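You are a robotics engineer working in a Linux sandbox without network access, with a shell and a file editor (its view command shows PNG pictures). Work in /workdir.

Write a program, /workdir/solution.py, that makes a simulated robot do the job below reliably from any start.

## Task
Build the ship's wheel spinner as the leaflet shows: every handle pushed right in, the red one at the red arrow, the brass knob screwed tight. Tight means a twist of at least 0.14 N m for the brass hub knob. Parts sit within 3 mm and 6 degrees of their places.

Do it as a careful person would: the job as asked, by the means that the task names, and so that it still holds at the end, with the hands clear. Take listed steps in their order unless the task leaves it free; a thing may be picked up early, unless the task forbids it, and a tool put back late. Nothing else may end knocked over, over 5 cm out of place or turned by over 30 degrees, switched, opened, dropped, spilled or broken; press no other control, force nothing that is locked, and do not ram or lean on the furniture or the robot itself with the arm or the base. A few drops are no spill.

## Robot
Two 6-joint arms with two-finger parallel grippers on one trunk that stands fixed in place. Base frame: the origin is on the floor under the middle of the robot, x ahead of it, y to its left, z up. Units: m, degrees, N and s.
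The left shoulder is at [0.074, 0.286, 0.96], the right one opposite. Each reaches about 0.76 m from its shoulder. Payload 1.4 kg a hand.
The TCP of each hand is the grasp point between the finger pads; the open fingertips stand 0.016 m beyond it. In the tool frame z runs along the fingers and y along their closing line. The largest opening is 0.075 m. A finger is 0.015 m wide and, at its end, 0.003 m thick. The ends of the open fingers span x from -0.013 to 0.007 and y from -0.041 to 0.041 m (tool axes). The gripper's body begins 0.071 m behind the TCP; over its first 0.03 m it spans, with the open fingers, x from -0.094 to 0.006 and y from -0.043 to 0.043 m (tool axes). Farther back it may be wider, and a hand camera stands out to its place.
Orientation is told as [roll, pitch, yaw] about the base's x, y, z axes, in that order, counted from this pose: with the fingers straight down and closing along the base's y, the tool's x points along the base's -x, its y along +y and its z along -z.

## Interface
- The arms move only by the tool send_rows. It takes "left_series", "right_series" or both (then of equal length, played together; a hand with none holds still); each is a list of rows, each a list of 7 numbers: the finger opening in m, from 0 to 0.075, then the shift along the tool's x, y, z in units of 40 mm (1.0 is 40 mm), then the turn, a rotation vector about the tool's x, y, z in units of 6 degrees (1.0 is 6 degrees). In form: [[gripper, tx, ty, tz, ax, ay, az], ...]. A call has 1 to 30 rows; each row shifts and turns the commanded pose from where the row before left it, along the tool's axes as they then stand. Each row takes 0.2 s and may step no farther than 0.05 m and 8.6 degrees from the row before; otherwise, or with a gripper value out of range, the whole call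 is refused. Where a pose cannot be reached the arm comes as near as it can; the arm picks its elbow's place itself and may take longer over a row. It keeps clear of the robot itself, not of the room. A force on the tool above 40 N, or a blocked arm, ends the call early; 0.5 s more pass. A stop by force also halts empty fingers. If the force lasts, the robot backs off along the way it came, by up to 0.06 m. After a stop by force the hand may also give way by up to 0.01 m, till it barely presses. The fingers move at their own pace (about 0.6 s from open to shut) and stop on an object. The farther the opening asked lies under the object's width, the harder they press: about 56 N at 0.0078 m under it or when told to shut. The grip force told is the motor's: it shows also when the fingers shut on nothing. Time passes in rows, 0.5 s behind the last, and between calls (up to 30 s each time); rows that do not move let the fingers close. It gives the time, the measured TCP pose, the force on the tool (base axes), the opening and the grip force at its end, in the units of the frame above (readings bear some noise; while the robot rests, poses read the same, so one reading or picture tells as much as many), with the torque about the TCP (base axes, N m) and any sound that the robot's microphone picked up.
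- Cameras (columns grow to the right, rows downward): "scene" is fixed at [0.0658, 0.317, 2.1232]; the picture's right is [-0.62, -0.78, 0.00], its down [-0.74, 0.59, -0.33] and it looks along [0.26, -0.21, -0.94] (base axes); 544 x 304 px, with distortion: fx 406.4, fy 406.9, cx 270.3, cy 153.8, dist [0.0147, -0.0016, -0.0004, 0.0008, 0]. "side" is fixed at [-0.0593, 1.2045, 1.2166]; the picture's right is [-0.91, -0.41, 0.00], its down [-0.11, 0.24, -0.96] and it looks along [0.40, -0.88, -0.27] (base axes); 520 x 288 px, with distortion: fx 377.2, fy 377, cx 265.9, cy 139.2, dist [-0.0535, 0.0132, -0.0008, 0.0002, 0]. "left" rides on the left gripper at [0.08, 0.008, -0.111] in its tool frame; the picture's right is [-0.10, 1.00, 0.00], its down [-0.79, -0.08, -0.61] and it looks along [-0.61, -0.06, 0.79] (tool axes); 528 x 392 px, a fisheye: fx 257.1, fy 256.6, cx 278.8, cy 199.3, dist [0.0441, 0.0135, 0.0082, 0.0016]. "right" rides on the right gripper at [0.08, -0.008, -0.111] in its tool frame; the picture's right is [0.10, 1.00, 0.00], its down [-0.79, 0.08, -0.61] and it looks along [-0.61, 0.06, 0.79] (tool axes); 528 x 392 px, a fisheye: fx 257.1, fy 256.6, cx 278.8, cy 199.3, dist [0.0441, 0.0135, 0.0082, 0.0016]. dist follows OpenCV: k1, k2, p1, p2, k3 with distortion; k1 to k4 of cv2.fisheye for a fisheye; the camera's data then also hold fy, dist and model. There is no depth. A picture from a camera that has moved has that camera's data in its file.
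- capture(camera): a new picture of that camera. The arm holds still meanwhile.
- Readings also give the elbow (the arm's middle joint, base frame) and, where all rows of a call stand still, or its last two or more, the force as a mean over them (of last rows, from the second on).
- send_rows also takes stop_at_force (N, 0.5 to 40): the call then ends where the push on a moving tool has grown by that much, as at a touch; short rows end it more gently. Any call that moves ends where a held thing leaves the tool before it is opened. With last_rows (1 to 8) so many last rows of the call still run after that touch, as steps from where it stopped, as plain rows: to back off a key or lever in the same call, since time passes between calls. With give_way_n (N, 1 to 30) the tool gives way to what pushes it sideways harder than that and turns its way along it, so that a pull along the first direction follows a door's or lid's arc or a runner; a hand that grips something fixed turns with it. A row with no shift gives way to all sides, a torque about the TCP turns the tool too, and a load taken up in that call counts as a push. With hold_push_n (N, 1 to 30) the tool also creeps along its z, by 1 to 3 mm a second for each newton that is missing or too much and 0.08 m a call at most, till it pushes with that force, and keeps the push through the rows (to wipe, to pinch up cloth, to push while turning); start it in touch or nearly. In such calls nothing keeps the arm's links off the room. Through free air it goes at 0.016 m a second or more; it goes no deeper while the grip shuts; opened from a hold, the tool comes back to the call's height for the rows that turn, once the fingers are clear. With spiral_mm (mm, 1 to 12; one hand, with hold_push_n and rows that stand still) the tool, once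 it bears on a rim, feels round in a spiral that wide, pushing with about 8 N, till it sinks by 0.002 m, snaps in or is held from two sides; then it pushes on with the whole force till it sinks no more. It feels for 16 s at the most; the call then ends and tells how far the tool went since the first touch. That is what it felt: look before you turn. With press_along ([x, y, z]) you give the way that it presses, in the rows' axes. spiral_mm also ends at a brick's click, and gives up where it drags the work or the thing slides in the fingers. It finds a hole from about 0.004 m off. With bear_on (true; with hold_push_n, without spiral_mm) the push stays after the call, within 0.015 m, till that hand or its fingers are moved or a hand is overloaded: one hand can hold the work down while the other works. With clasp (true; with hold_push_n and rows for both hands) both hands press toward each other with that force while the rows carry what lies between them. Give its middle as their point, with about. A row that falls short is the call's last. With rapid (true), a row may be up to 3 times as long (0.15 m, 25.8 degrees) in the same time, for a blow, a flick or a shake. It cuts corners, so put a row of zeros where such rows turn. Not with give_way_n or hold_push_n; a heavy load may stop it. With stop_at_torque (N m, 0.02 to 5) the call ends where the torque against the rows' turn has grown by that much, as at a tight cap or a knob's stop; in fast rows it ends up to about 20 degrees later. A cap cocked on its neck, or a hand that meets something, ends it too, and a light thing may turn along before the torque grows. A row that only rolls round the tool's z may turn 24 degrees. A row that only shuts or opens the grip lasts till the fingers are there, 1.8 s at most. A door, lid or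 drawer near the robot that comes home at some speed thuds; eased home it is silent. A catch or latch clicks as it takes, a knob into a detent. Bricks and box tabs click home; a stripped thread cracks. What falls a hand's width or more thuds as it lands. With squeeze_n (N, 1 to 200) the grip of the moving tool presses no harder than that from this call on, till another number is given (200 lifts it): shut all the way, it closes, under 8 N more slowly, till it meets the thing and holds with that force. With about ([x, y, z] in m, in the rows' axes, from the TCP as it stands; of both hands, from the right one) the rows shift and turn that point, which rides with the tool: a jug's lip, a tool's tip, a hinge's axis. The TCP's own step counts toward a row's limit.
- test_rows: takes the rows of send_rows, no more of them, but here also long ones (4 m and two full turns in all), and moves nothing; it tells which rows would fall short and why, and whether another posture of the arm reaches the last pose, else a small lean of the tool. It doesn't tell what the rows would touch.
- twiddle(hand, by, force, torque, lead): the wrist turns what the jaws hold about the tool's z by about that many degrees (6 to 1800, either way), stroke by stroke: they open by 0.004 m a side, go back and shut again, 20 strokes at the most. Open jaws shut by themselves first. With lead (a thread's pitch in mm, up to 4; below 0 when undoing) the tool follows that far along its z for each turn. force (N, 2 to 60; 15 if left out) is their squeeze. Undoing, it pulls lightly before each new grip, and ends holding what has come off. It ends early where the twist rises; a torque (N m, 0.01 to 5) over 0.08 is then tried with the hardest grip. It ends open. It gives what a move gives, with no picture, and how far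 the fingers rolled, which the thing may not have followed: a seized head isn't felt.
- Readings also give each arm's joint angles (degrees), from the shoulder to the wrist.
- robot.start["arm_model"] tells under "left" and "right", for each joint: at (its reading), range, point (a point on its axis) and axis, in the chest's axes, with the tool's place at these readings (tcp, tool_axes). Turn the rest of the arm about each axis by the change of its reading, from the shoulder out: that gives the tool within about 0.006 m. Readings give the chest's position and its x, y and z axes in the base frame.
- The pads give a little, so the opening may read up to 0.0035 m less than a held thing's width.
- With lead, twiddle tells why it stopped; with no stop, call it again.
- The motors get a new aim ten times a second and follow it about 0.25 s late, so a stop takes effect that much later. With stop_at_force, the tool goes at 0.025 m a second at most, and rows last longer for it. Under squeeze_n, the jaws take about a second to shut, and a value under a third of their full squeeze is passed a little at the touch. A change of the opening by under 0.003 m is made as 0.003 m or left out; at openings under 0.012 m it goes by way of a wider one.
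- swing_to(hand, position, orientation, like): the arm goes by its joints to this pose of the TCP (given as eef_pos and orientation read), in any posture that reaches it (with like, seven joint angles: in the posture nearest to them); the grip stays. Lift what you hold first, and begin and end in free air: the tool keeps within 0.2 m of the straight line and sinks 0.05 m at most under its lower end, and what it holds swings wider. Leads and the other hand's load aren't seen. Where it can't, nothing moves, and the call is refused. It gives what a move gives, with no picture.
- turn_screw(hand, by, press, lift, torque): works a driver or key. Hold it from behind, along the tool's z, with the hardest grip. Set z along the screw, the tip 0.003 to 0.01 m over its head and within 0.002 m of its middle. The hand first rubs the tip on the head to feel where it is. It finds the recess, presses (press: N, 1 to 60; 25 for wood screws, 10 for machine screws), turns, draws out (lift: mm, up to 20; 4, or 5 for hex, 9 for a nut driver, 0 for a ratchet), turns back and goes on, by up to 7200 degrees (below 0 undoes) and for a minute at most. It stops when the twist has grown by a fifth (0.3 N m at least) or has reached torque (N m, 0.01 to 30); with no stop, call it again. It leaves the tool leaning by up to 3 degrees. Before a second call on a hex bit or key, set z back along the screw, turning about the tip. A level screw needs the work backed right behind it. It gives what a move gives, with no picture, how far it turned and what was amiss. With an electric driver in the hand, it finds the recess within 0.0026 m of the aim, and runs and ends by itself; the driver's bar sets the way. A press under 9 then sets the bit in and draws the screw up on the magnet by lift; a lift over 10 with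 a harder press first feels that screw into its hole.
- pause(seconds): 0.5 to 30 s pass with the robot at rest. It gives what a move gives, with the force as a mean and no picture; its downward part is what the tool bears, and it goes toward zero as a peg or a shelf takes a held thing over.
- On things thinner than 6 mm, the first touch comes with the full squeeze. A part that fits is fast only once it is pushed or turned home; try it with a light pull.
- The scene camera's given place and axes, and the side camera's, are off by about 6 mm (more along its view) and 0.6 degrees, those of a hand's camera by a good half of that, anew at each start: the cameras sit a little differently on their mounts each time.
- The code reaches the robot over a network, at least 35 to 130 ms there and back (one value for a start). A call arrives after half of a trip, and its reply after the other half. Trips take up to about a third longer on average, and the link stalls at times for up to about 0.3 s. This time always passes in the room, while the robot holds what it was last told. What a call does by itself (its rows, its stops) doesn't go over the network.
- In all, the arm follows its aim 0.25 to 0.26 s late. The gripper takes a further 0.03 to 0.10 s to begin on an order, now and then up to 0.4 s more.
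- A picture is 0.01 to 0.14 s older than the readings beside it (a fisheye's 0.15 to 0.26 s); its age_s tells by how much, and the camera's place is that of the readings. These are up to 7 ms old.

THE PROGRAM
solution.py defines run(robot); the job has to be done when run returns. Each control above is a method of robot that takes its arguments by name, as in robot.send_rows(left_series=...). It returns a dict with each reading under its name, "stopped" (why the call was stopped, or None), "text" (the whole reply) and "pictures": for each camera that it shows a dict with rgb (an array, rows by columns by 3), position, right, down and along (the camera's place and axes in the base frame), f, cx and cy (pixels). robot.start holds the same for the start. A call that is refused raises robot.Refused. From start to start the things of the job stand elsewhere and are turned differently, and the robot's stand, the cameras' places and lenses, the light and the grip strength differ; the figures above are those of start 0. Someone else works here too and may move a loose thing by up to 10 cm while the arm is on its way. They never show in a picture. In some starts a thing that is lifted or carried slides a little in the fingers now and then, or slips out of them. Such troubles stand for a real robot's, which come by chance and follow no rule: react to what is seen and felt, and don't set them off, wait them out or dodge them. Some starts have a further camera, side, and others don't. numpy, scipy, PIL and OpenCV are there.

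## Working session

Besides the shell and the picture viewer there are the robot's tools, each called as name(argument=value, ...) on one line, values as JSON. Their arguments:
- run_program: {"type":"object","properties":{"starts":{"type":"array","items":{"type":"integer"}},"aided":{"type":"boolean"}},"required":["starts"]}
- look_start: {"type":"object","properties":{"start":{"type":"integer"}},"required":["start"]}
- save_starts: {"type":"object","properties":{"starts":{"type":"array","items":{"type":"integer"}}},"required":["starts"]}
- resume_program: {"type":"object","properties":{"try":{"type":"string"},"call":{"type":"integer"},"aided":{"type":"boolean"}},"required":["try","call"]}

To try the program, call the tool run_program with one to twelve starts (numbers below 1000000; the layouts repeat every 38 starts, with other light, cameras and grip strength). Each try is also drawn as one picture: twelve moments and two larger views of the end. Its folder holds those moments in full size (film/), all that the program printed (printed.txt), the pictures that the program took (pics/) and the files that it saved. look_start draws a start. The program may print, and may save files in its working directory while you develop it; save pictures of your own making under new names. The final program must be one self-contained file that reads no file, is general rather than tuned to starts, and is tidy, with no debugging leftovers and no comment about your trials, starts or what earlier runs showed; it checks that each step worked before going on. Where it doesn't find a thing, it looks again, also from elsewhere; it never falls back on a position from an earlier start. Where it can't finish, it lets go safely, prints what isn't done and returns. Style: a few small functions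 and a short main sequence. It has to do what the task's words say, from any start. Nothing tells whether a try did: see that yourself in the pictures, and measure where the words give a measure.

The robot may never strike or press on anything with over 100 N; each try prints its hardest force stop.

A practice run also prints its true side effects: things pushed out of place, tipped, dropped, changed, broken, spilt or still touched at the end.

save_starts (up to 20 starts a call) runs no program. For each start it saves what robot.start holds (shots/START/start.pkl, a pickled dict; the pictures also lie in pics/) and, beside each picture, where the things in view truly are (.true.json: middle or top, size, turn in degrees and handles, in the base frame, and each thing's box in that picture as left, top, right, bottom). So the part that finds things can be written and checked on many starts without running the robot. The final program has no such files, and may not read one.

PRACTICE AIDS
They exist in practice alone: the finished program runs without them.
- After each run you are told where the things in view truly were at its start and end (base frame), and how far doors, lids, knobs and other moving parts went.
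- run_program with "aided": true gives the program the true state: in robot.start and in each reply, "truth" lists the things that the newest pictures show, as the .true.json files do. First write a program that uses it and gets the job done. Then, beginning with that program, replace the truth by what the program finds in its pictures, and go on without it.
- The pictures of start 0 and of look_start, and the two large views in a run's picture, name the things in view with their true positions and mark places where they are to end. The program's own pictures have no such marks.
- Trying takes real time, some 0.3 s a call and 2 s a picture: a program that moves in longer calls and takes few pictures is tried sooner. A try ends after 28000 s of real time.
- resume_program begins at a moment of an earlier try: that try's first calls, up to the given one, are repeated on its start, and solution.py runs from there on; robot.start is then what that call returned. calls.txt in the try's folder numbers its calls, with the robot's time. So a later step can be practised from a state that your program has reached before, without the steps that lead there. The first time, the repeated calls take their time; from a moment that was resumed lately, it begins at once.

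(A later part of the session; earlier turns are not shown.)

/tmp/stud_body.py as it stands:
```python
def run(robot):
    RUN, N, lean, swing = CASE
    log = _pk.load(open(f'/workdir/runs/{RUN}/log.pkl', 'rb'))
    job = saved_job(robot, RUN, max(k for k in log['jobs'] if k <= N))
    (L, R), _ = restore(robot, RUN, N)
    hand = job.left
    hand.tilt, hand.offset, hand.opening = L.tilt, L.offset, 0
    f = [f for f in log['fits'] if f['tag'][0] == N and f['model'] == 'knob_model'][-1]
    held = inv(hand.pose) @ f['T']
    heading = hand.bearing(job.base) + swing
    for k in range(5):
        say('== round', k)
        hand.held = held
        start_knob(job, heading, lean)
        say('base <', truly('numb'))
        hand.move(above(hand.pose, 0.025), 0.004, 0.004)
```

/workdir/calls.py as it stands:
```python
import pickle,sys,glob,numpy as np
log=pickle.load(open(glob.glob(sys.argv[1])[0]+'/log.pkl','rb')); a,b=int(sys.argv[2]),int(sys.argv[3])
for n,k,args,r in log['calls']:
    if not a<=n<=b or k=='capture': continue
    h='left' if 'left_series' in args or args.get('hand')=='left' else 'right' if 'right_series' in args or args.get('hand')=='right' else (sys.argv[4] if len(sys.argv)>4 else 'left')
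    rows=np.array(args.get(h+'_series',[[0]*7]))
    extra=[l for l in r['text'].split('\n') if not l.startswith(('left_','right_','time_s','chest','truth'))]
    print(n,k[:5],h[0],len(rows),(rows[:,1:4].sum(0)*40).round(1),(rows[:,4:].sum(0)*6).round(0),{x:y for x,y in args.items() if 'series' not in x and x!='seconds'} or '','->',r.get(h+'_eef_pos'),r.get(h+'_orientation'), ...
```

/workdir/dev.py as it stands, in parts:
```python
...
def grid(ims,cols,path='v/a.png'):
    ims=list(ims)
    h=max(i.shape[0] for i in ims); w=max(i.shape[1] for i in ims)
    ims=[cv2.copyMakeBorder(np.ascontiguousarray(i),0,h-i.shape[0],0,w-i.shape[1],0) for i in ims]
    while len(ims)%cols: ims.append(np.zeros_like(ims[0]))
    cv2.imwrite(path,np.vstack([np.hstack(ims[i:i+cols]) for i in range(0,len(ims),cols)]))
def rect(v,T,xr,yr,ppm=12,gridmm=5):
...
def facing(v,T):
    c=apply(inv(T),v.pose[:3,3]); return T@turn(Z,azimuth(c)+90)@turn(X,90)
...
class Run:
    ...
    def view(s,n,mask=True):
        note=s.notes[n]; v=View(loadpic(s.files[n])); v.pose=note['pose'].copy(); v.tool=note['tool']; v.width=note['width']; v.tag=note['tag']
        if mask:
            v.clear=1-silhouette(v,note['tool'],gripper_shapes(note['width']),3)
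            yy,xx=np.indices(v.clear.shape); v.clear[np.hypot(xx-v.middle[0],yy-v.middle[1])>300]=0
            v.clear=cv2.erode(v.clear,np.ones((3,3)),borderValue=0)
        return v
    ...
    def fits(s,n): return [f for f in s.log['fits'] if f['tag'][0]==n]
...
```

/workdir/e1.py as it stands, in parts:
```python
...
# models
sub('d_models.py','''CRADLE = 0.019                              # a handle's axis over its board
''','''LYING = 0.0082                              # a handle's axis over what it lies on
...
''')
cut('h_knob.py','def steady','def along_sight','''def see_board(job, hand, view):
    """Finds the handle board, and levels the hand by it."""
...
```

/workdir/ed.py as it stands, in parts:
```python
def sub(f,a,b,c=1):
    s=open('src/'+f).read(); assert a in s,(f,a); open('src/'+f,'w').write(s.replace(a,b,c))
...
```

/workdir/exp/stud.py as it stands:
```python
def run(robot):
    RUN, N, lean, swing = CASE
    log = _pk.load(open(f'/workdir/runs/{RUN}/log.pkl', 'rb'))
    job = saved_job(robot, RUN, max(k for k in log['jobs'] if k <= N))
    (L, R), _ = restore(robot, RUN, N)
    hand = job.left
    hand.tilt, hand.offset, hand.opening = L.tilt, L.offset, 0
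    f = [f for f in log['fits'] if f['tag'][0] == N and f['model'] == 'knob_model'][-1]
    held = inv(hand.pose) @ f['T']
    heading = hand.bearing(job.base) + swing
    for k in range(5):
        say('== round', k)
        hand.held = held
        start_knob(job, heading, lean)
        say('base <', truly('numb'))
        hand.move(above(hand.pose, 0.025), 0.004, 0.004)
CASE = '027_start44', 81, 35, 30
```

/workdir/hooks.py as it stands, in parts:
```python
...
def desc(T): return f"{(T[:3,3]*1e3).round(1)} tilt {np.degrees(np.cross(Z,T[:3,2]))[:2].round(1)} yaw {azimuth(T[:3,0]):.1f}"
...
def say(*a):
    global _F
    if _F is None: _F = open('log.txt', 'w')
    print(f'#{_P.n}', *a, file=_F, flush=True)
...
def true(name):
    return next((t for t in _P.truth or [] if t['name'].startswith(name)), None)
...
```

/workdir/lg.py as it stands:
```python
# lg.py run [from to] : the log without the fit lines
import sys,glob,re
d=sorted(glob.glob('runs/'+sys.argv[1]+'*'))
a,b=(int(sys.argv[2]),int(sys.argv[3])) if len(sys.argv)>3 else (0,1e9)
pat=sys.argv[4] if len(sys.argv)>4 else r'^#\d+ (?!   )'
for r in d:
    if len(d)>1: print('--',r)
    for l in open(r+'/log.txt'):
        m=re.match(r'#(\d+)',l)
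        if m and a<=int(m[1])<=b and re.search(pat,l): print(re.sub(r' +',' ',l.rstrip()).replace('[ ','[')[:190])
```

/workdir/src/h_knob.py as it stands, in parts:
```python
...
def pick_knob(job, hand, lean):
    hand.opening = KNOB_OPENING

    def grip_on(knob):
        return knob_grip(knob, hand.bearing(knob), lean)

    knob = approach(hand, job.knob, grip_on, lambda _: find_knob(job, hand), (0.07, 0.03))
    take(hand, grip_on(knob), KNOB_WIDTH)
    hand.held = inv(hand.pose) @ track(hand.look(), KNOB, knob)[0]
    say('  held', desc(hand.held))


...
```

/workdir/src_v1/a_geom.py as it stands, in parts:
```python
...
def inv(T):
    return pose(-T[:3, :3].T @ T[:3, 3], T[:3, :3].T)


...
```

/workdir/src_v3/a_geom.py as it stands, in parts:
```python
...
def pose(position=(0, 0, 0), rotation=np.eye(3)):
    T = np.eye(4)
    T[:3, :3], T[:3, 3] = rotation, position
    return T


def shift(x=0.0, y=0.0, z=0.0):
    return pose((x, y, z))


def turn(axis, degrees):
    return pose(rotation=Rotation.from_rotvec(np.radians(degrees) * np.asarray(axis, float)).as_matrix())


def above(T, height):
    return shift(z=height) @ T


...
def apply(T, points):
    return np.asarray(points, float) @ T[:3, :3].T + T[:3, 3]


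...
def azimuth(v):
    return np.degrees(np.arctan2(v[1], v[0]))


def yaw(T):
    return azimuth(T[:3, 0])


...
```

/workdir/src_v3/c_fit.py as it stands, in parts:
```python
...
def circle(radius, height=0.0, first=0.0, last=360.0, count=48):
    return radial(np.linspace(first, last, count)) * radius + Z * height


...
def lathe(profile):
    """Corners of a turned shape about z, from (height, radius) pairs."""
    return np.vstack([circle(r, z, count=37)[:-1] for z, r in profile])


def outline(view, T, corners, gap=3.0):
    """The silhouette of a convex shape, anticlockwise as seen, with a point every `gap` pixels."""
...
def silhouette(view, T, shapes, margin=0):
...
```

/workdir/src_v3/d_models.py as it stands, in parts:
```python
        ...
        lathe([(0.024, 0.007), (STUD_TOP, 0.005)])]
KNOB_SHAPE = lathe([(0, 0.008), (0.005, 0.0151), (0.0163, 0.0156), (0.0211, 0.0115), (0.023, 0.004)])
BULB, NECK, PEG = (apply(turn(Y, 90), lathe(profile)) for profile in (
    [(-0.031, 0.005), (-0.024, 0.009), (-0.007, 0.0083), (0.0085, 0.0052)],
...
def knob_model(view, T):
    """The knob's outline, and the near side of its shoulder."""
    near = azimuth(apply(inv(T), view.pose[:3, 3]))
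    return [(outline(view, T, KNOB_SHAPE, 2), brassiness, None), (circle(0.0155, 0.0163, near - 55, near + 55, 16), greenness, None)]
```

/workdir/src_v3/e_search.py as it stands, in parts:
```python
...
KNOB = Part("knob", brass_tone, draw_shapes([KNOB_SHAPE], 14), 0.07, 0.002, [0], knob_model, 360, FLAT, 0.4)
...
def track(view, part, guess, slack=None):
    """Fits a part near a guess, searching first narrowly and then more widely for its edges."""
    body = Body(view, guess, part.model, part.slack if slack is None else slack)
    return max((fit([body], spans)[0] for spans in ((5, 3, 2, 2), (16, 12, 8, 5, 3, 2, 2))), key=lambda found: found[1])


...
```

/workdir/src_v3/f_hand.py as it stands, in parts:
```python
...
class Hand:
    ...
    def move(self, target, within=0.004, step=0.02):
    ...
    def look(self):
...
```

```bash
cd /workdir; python3 - <<'EOF'
import json,glob
for t in json.load(open(glob.glob('shots/0/pics/*scene*.true.json')[0])) if isinstance(json.load(open(glob.glob('shots/0/pics/*scene*.true.json')[0])),list) else json.load(open(glob.glob('shots/0/pics/*scene*.true.json')[0])).get('things',[]):
    if 'knob' in str(t): print(t)
EOF
for s in 44 53 64 60; do python3 lg.py 027_start$s 0 700 'knob height' | sed -n '1p;$p'; done; cat > k8.py <<'EOF'
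exec(open('dev.py').read())
ims=[]
for a in sys.argv[1:]:
    run,n=a.split(':'); r=Run(run); n=int(n); v=r.view(n)
    F=r.fits(n); fb=[f for f in F if f['model']=='base_model'][-1]; v.pose=fb['pose']
    t=[t for t in r.notes[n]['truth'] if 'knob' in t['name']][0]
    foot=t['centre'][2]-0.788
    T=fb['T']@shift(z=foot)
    print(a,foot,t)
    im=rect(v,facing(v,T),(-24,24),(-16,40),11,0)
    sc=11
    # model rings
    F_=facing(v,T); cam=apply(inv(F_),v.pose[:3,3])
    for z,rr in [(0, 0.008), (0.005, 0.0151), (0.0163, 0.0156), (0.0211, 0.0115), (0.023, 0.004)]:
        P=apply(inv(F_)@T,circle(rr,z,count=60)); Q=cam+(P-cam)*(cam[2]/(cam[2]-P[:,2]))[:,None]
        for q in Q: cv2.circle(im,(int((q[0]*1e3+24)*sc),int((40-q[1]*1e3)*sc)),1,(0,255,0),-1)
    ims.append(im)
grid(ims,3)
EOF
```

```text
{'name': 'brass hub knob', 'centre': [0.625, -0.181, 0.781], 'size': [0.032, 0.032, 0.025], 'yaw': -116.0, 'tilt': 0, 'foot_top_z': [0.769, 0.794], 'box': [274, 79, 283, 88]}
#287 knob height 0.52 0.0547 <bras 546 34 843 y111 t0>
#526 knob height 0.53 0.0479 <bras 542 38 836 y159 t0>
#169 knob height 0.46 0.0553 <bras 513 4 843 y-83 t0>
#342 knob height 0.55 0.0473 <bras 513 5 836 y-3 t0>
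#217 knob height 0.58 0.0546 <bras 396 38 843 y-73 t0>
#362 knob height 0.48 0.0472 <bras 399 46 836 y16 t0>
#107 knob height 0.55 0.0544 <bras 405 17 843 y-84 t0>
#264 knob height 0.57 0.0478 <bras 414 28 836 y2 t0>
```

```bash
cd /workdir; python3 k8.py 027_start44:287 027_start44:526 027_start53:342 027_start64:217 027_start64:362 027_start60:264 | cut -c1-80
```

```text
027_start44:287 0.05499999999999994 {'name': 'brass hub knob', 'centre': [0.546,
027_start44:526 0.04799999999999993 {'name': 'brass hub knob', 'centre': [0.542,
027_start53:342 0.04799999999999993 {'name': 'brass hub knob', 'centre': [0.513,
027_start64:217 0.05499999999999994 {'name': 'brass hub knob', 'centre': [0.396,
027_start64:362 0.04799999999999993 {'name': 'brass hub knob', 'centre': [0.399,
027_start60:264 0.04799999999999993 {'name': 'brass hub knob', 'centre': [0.414,
```

View /workdir/v/a.png

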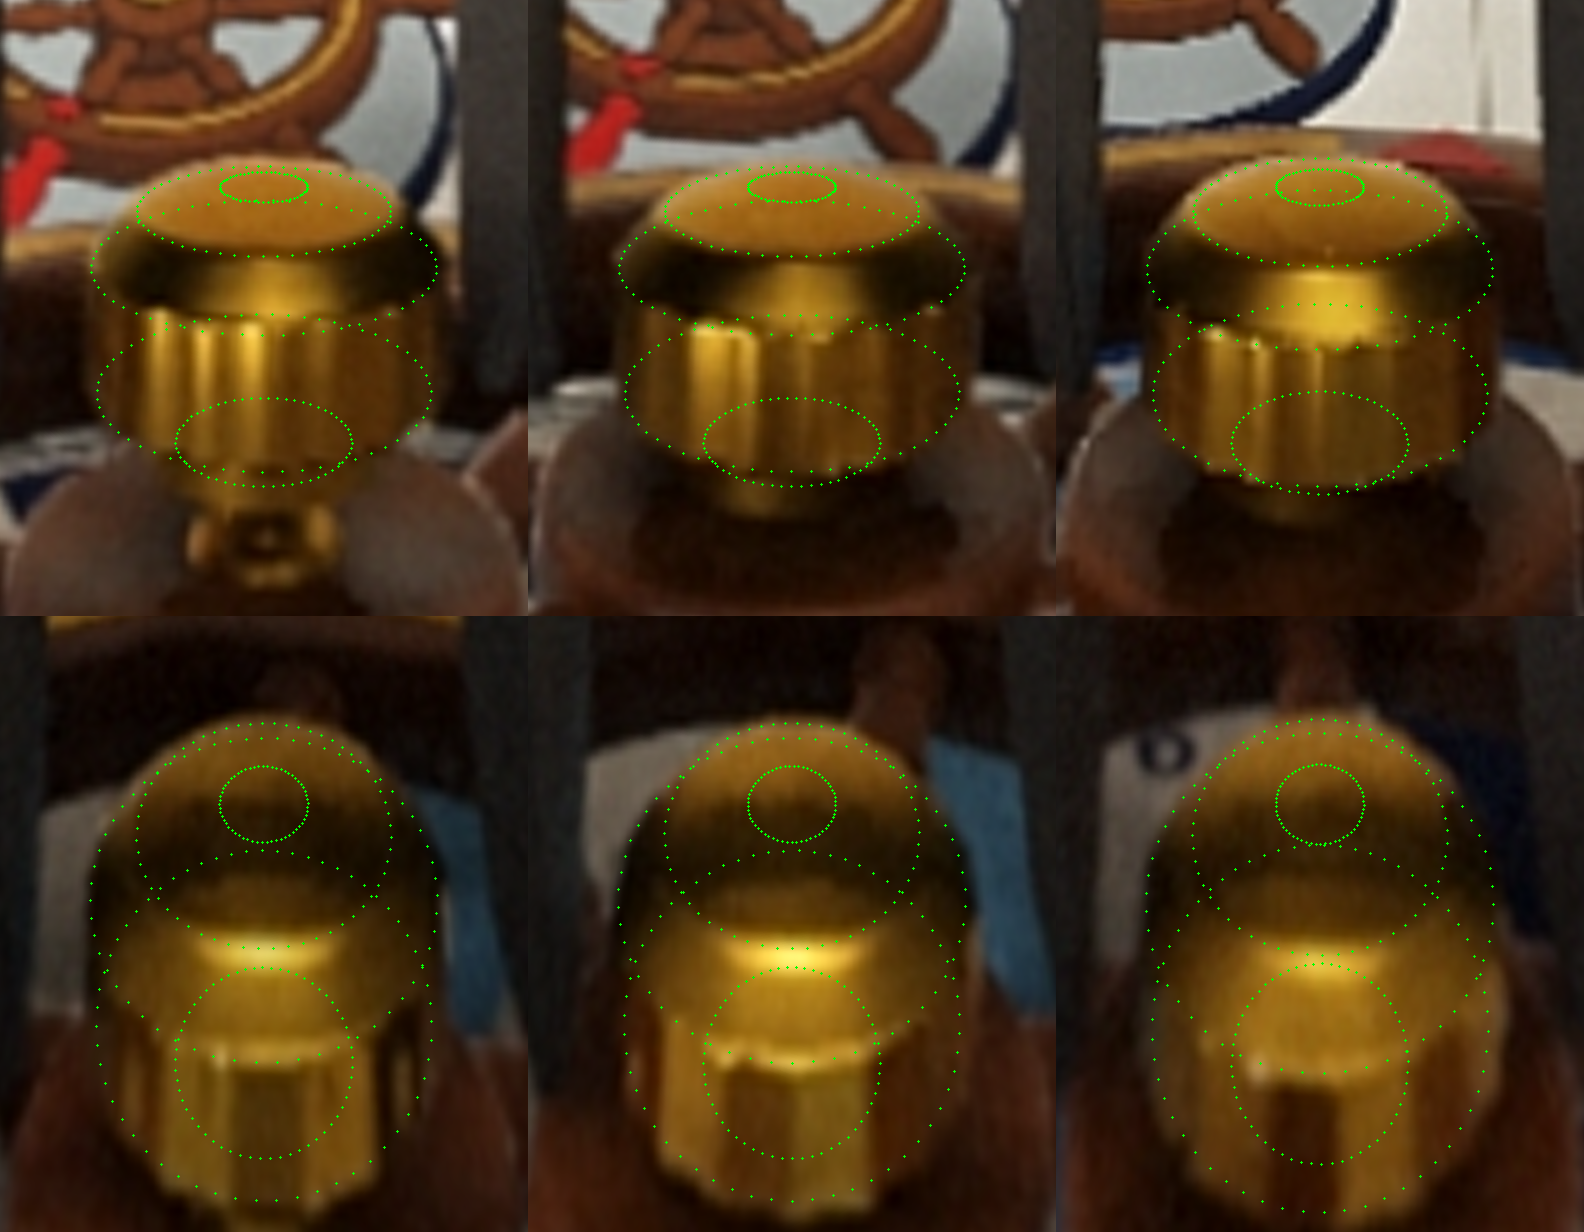

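```bash
cd /workdir; cat > k9.py <<'EOF'
exec(open('dev.py').read())
def mk(prof, boss=True, shoulder=(0.0155, 0.0163)):
    body = lathe(prof); B = lathe([(-0.002, 0.009), (0.003, 0.009)])
    def model(view, T):
        near = azimuth(apply(inv(T), view.pose[:3, 3]))
        L = [(outline(view, T, body, 2), brassiness, 1 - silhouette(view, T, [B], 1) if boss else None)]
        if shoulder: L.append((circle(*shoulder, near - 55, near + 55, 16), greenness, None))
        return L
    return model
M = dict(old=knob_model,
  body=mk([(0.005, 0.0151), (0.0163, 0.0156), (0.0211, 0.0115), (0.023, 0.004)]),
  big=mk([(0.005, 0.0155), (0.0163, 0.016), (0.0216, 0.012), (0.0236, 0.004)]),
  bigns=mk([(0.005, 0.0155), (0.0163, 0.016), (0.0216, 0.012), (0.0236, 0.004)], shoulder=None))
rng = np.random.default_rng(0)
for run in sorted(glob.glob('runs/027_*')) + ['runs/029_start44']:
    r = Run(run); res = {k: [] for k in M}
    for n, note in r.notes.items():
        F = r.fits(n); fb = [f for f in F if f['model'] == 'base_model' and f['joint']]; fk = [f for f in F if f['model'] == 'knob_model']
        tk = [t for t in note['truth'] or [] if 'knob' in t['name']]; tb = [t for t in note['truth'] or [] if 'numb' in t['name']]
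        if not (fb and fk and tk and tb) or note['width'] > 0.035 or len(res['old']) >= 8: continue
        v = r.view(n); v.pose = fb[-1]['pose']; base = fb[-1]['T']
        tool = v.pose @ inv(note['mount']); head = azimuth(tool[:3, 0])
        d = np.array(tk[0]['centre']) - [*tb[0]['centre'][:2], 0.788]
        T = base @ turn(Z, -yaw(base)) @ shift(*d) @ turn(Z, head)
        for k, m in M.items():
            g = T @ shift(*rng.normal(0, 0.001, 2))
            E, q = track(v, KNOB._replace(model=m), g)
            res[k].append([*(inv(T) @ E)[:2, 3] * 1e3, q])
    if res['old']:
        lean = np.degrees(np.arccos(-tool[2, 2]))
        print(run[-7:], len(res['old']), round(lean), ' | '.join(f"{k} {np.mean(a,0)[0]:+.1f} {np.mean(a,0)[1]:+.1f} s{np.std(a,0)[0]:.1f} {np.std(a,0)[1]:.1f} q{np.mean(a,0)[2]:.2f}" for k, a in res.items()))
EOF
python3 k9.py
```

```text
start38 4 20 old +0.6 +0.2 s0.6 0.2 q0.51 | body +0.2 +0.3 s0.5 0.7 q0.65 | big +0.4 +0.3 s0.5 0.3 q0.49 | bigns +0.2 +1.0 s2.5 1.5 q0.60
start41 8 10 old -0.5 +0.4 s0.4 0.4 q0.66 | body -0.5 +0.5 s0.5 0.4 q0.77 | big +0.3 +0.5 s0.8 0.8 q0.55 | bigns +0.6 +0.4 s0.6 0.4 q0.70
start44 8 35 old +1.9 +0.5 s1.2 1.0 q0.47 | body +0.6 +0.6 s0.9 0.4 q0.61 | big +2.8 +0.8 s0.9 0.4 q0.57 | bigns +2.8 +0.5 s1.0 0.8 q0.71
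start46 8 10 old +0.1 +0.1 s0.4 0.3 q0.71 | body +0.1 +0.1 s0.4 0.3 q0.81 | big +0.8 -0.3 s0.7 0.5 q0.51 | bigns +0.2 -0.8 s2.0 1.1 q0.56
start48 8 10 old +0.2 -0.1 s0.5 0.4 q0.67 | body +0.2 -0.1 s0.5 0.4 q0.78 | big +0.8 -0.4 s0.6 0.3 q0.56 | bigns +0.7 +0.2 s1.9 1.4 q0.72
start53 8 30 old -0.7 -0.2 s0.7 0.8 q0.45 | body -0.9 -0.1 s0.7 0.9 q0.64 | big +0.4 +0.4 s0.9 0.5 q0.62 | bigns +0.4 +0.6 s1.0 0.7 q0.70
start60 5 10 old +0.4 -0.2 s0.5 0.4 q0.63 | body +0.5 -0.3 s0.5 0.4 q0.68 | big +1.2 -0.1 s0.9 0.5 q0.62 | bigns +1.2 -0.2 s1.1 0.5 q0.67
start63 3 10 old -0.9 +0.2 s0.0 0.1 q0.70 | body -0.9 +0.3 s0.0 0.1 q0.75 | big -0.2 +0.3 s0.6 0.2 q0.60 | bigns -0.1 +0.4 s0.6 0.3 q0.67
start64 8 10 old -0.6 +0.0 s0.4 0.2 q0.70 | body -0.6 +0.0 s0.4 0.2 q0.75 | big +0.3 -0.1 s0.7 0.4 q0.60 | bigns +0.5 -0.2 s0.7 0.3 q0.75
start71 8 15 old -0.5 +0.3 s0.5 0.3 q0.75 | body -0.3 +0.2 s0.7 0.4 q0.80 | big +0.1 +0.4 s0.8 0.6 q0.57 | bigns +1.0 -0.0 s0.9 0.3 q0.78
start72 7 25 old -0.2 +0.4 s0.7 0.5 q0.51 | body -0.3 +0.4 s0.7 0.5 q0.67 | big +0.3 +0.3 s0.5 0.7 q0.54 | bigns +0.3 +0.5 s1.1 0.4 q0.63
start73 8 10 old -0.7 +0.1 s0.5 0.3 q0.72 | body -0.7 +0.1 s0.5 0.4 q0.85 | big +0.1 -0.1 s0.5 0.6 q0.56 | bigns -0.1 +0.6 s1.8 1.8 q0.69
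start44 8 35 old +1.0 +0.7 s1.2 0.9 q0.43 | body +0.0 +0.7 s1.2 0.5 q0.58 | big +1.4 +1.5 s1.9 1.5 q0.54 | bigns +1.5 +0.7 s1.6 1.0 q0.66
```

```bash
cd /workdir; cat > /tmp/e.py <<'EOF'
from ed import *
sub('d_models.py','''KNOB_SHAPE = lathe([(0, 0.008), (0.005, 0.0151), (0.0163, 0.0156), (0.0211, 0.0115), (0.023, 0.004)])
''','''KNOB_SHAPE = lathe([(0.005, 0.0151), (0.0163, 0.0156), (0.0211, 0.0115), (0.023, 0.004)])
KNOB_FOOT = lathe([(-0.002, 0.009), (0.003, 0.009)])
''')
sub('d_models.py','''    return [(outline(view, T, KNOB_SHAPE, 2), brassiness, None), (circle(0.0155, 0.0163, near - 55, near + 55, 16), greenness, None)]''',
'''    return [(outline(view, T, KNOB_SHAPE, 2), brassiness, 1 - silhouette(view, T, [KNOB_FOOT], 1)),
            (circle(0.0155, 0.0163, near - 55, near + 55, 16), greenness, None)]''')
sub('h_knob.py','''    hand.held = inv(hand.pose) @ track(hand.look(), KNOB, knob)[0]
''','''    held = inv(hand.pose) @ track(hand.look(), KNOB, knob)[0]
    hand.held = shift(y=-held[1, 3]) @ held
''')
EOF
PYTHONPATH=. python3 /tmp/e.py
python3 - <<'EOF'
s=open('/tmp/stud_body.py').read()
s=s.replace("held = inv(hand.pose) @ f['T']","held = inv(hand.pose) @ track(hand.look(), KNOB, f['guess'])[0]; say('held', desc(held)); held[1, 3] = 0")
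s=s.replace("hand.move(above(hand.pose, 0.025), 0.004, 0.004)","hand.move(above(hand.pose, 0.012), 0.004, 0.003)")
open('/tmp/stud_body.py','w').write(s)
EOF
cp /tmp/stud_body.py exp/stud.py; echo "CASE = '027_start44', 81, 35, 30" >> exp/stud.py; ./build.sh exp/stud.py
```

```text
1546 solution.py
```

resume_program(try="027_start44", call=81, aided=true)

```text
start 44: the program ran to its end; ended at 195 s after 79 calls; force stops 0; side effects: wheel knob is still touched; picture: runs/030_start44/film.png
truly, at the start (base frame, m): numbered spinner base middle [0.546, 0.034, 0.797], turned -179.0 degrees; ship wheel middle [0.49, 0.29, 0.78], turned -3.0 degrees; wheel handle middle [0.417, -0.186, 0.788], turned 177.0 degrees; wheel handle middle [0.427, -0.311, 0.788], turned 177.0 degrees; wheel handle middle [0.474, -0.182, 0.788], turned 177.0 degrees; red wheel handle middle [0.485, -0.306, 0.788], turned 177.0 degrees; wheel handle middle [0.532, -0.177, 0.788], turned 177.0 degrees; wheel handle middle [0.543, -0.301, 0.788], turned 177.0 degrees; brass hub knob middle [0.587, -0.191, 0.781], turned 95.0 degrees; side plate middle [0.48, -0.69, 0.77], turned -90.0 degrees; handle board middle [0.502, -0.243, 0.773], turned -85.0 degrees
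truly, at the end (base frame, m): numbered spinner base middle [0.54, 0.037, 0.805], turned 180.0 degrees; ship wheel middle [0.54, 0.038, 0.818], turned -47.0 degrees; wheel handle middle [0.417, -0.186, 0.788], turned -177.0 degrees; wheel handle middle [0.427, -0.311, 0.788], turned -177.0 degrees; wheel handle middle [0.474, -0.182, 0.788], turned -177.0 degrees; red wheel handle middle [0.485, -0.306, 0.788], turned -177.0 degrees; wheel handle middle [0.532, -0.177, 0.788], turned -177.0 degrees; wheel handle middle [0.543, -0.301, 0.788], turned -177.0 degrees; brass hub knob middle [0.539, 0.037, 0.85], turned 172.0 degrees; spinner leaflet middle [0.77, 0.03, 0.893], turned -90.0 degrees; handle board middle [0.502, -0.243, 0.773], turned -85.0 degrees; wheel board middle [0.5, 0.382, 0.771], turned -89.0 degrees; striped menu card middle [0.744, 0.406, 0.802], turned -55.0 degrees
calls 79 cpu 13 robot time 194.6
```

```bash
cd /workdir; python3 lg.py 030_start44 0 420 'over stud|FAILED|==|held|base <' | cut -c1-130
```

```text
#2 held [6.7 -0.7 19.9] tilt [-0.1 -33.1] yaw 118.8
#2 == round 0
#7 over stud 0.45 [3.3 -5.4 86.2] tilt [-0.4 -0.9] yaw 57.6 <bras 549 29 874 y176 t1>
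#10 over stud 0.62 [0.4 -0.3 65.2] tilt [0.1 0.1] yaw 57.7 <bras 546 34 853 y176 t0>
#16 over stud 0.7 [0.2 -0.1 54.8] tilt [-0.3 -0.1] yaw 56.8 <bras 546 34 843 y175 t0>
#16 base < <numb 546 34 797 y-179 t0>
#18 == round 1
#21 over stud 0.68 [0.6 0.7 82. ] tilt [-0.1 0.3] yaw 56.9 <bras 546 35 870 y175 t0>
#25 over stud 0.57 [-0.4 0.2 67.6] tilt [-0.2 0.4] yaw 57.6 <bras 545 34 856 y176 t0>
#32 over stud 0.62 [0.2 -0.1 54.8] tilt [-0.1 -0.1] yaw 57.3 <bras 546 34 843 y175 t0>
#32 base < <numb 546 34 797 y-180 t0>
#34 == round 2
#37 over stud 0.68 [-0.5 0.3 82.2] tilt [-0. 0.1] yaw 57.3 <bras 545 35 870 y175 t0>
#41 over stud 0.57 [-0.8 0.2 66.1] tilt [-0. 0.4] yaw 57.3 <bras 545 34 854 y175 t0>
#45 over stud 0.65 [0.2 -0. 54.9] tilt [-0.1 0.2] yaw 57.3 <bras 546 34 843 y175 t0>
#45 base < <numb 546 34 797 y-180 t0>
#47 == round 3
#50 over stud 0.62 [5.2 -0.8 82.1] tilt [0.1 0.3] yaw 57.6 <bras 547 35 870 y175 t1>
#53 over stud 0.62 [0.1 2.9 68.4] tilt [0.3 0.5] yaw 57.4 <bras 542 38 857 y175 t1>
#58 over stud 0.68 [0.4 -0.1 54.7] tilt [-0.3 -0.4] yaw 57.6 <bras 542 35 843 y175 t0>
#58 base < <numb 542 35 797 y-180 t0>
#60 == round 4
#63 over stud 0.68 [-0.8 0.2 83. ] tilt [-0.1 0.2] yaw 57.5 <bras 540 35 871 y175 t0>
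#67 over stud 0.55 [-0.9 -0.3 68.2] tilt [-0.1 0.5] yaw 57.3 <bras 540 35 857 y174 t1>
#75 over stud 0.68 [0.3 -0. 54.8] tilt [-0.3 -0. ] yaw 57.2 <bras 541 36 843 y174 t0>
#75 base < <numb 541 36 797 y-180 t0>
```

```bash
cd /workdir; python3 calls.py runs/027_start46 190 197 left 300 | cut -c1-420; grep -l "left the tool" runs/*/log.txt; grep -h "side effects" runs/027_start*/printed.txt | head -3; ls runs/027_start46; grep -n "194" runs/027_start46/calls.txt | head -3 | cut -c1-300
```

```text
190 send_ l 4 [ 5.4 -0.6 29. ] [-0. -0.  0.]  -> [0.3253, 0.0806, 0.7829] [-0.9, -9.4, -39.5] [-1.3, -0.4, 2.8] [0.04, 0.07, 0.07] 0.0474 left joints allow a turn about the tool's z of: [120.0, -120.0]
191 send_ l 3 [0. 0. 0.] [-0.  0.  0.]  -> [0.3248, 0.0804, 0.7827] [-1.0, -9.3, -39.5] [-0.7, 0.2, 2.7] [0.02, 0.08, -0.01] 0.0304 left joints allow a turn about the tool's z of: [120.0, -120.0]
192 pause l 1 [0 0 0] [0 0 0]  -> [0.3248, 0.0804, 0.7827] [-1.0, -9.3, -39.5] [0.3, 0.6, 2.3] [0.01, 0.06, 0.01] 0.0304 
194 send_ l 6 [ -19.1   -2.  -116.5] [ 0. -0. -0.]  -> [0.3251, 0.0803, 0.8798] [-1.0, -9.3, -39.6] [0.2, 1.5, -0.1] [-0.02, 0.01, -0.06] 0.0 left joints allow a turn about the tool's z of: [120.0, -120.0] stopped in row 6 (left hand): the held thing left the tool; the commanded pose is now the measured one
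195 send_ l 3 [-0.  0.  0.] [-0.  0.  0.]  -> [0.3251, 0.0804, 0.8798] [-1.0, -9.3, -39.6] [-0.7, 0.5, 0.7] [0.05, 0.02, -0.01] 0.0198 left joints allow a turn about the tool's z of: [120.0, -120.0]
196 send_ l 4 [ -7.3  -0.8 -44.4] [-0.  0.  0.]  -> [0.325, 0.0804, 0.9232] [-1.0, -9.3, -39.6] [-1.6, 0.8, -2.0] [-0.07, -0.04, -0.01] 0.0198 left joints allow a turn about the tool's z of: [120.0, -120.0]
197 send_ l 12 [ 77.7 198.1 -42.7] [ -7.  -0. -39.]  -> [0.3196, 0.3001, 0.9516] [-0.2, -9.3, 0.2] [0.3, -0.1, -0.9] [0.0, -0.03, -0.01] 0.0198 left joints allow a turn about the tool's z of: [120.0, -120.0]
runs/022_start0/log.txt
runs/023_start1/log.txt
runs/027_start46/log.txt
calls.txt
film
film.png
log.pkl
log.txt
pics
printed.txt
solution.py
173:173 194.8 s send_rows
194:194 225.4 s send_rows
```

```bash
cd /workdir; grep -h -B3 -A3 "left the tool" runs/022_start0/log.txt runs/023_start1/log.txt | cut -c1-200; cat runs/027_start46/printed.txt | cut -c1-600 | head -8
```

```text
#79   knob [ 623.8 -176.5  769. ] tilt [-0.  0.] yaw -0.5 <bras 625 -181 781 y-116 t0>
#83 take 0.0307 0.0019
#85   held [ 1.7  0.1 21.9] tilt [ -0.2 -28.6] yaw -165.4
#86   send_rows stopped: stopped in row 3 (right hand): the held thing left the tool; the commanded pose is now the measured one
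#86 FAILED fit_knob something slipped out of the right hand
#90 == fit_knob
#90 lean, swing 20 50
--
#349   knob [333.   69.4 760. ] tilt [-0.1 -0.1] yaw -38.5 <bras 337 78 772 y-37 t0>
#354 take 0.0308 0.0033
#356   held [ 3.9 -0.1 23. ] tilt [ -0.  -10.2] yaw 178.2
#357   send_rows stopped: stopped in row 4 (left hand): the held thing left the tool; the commanded pose is now the measured one
#357 FAILED fit_knob a part slipped out of the fingers
calls 857 cpu 116 robot time 1125.8
```

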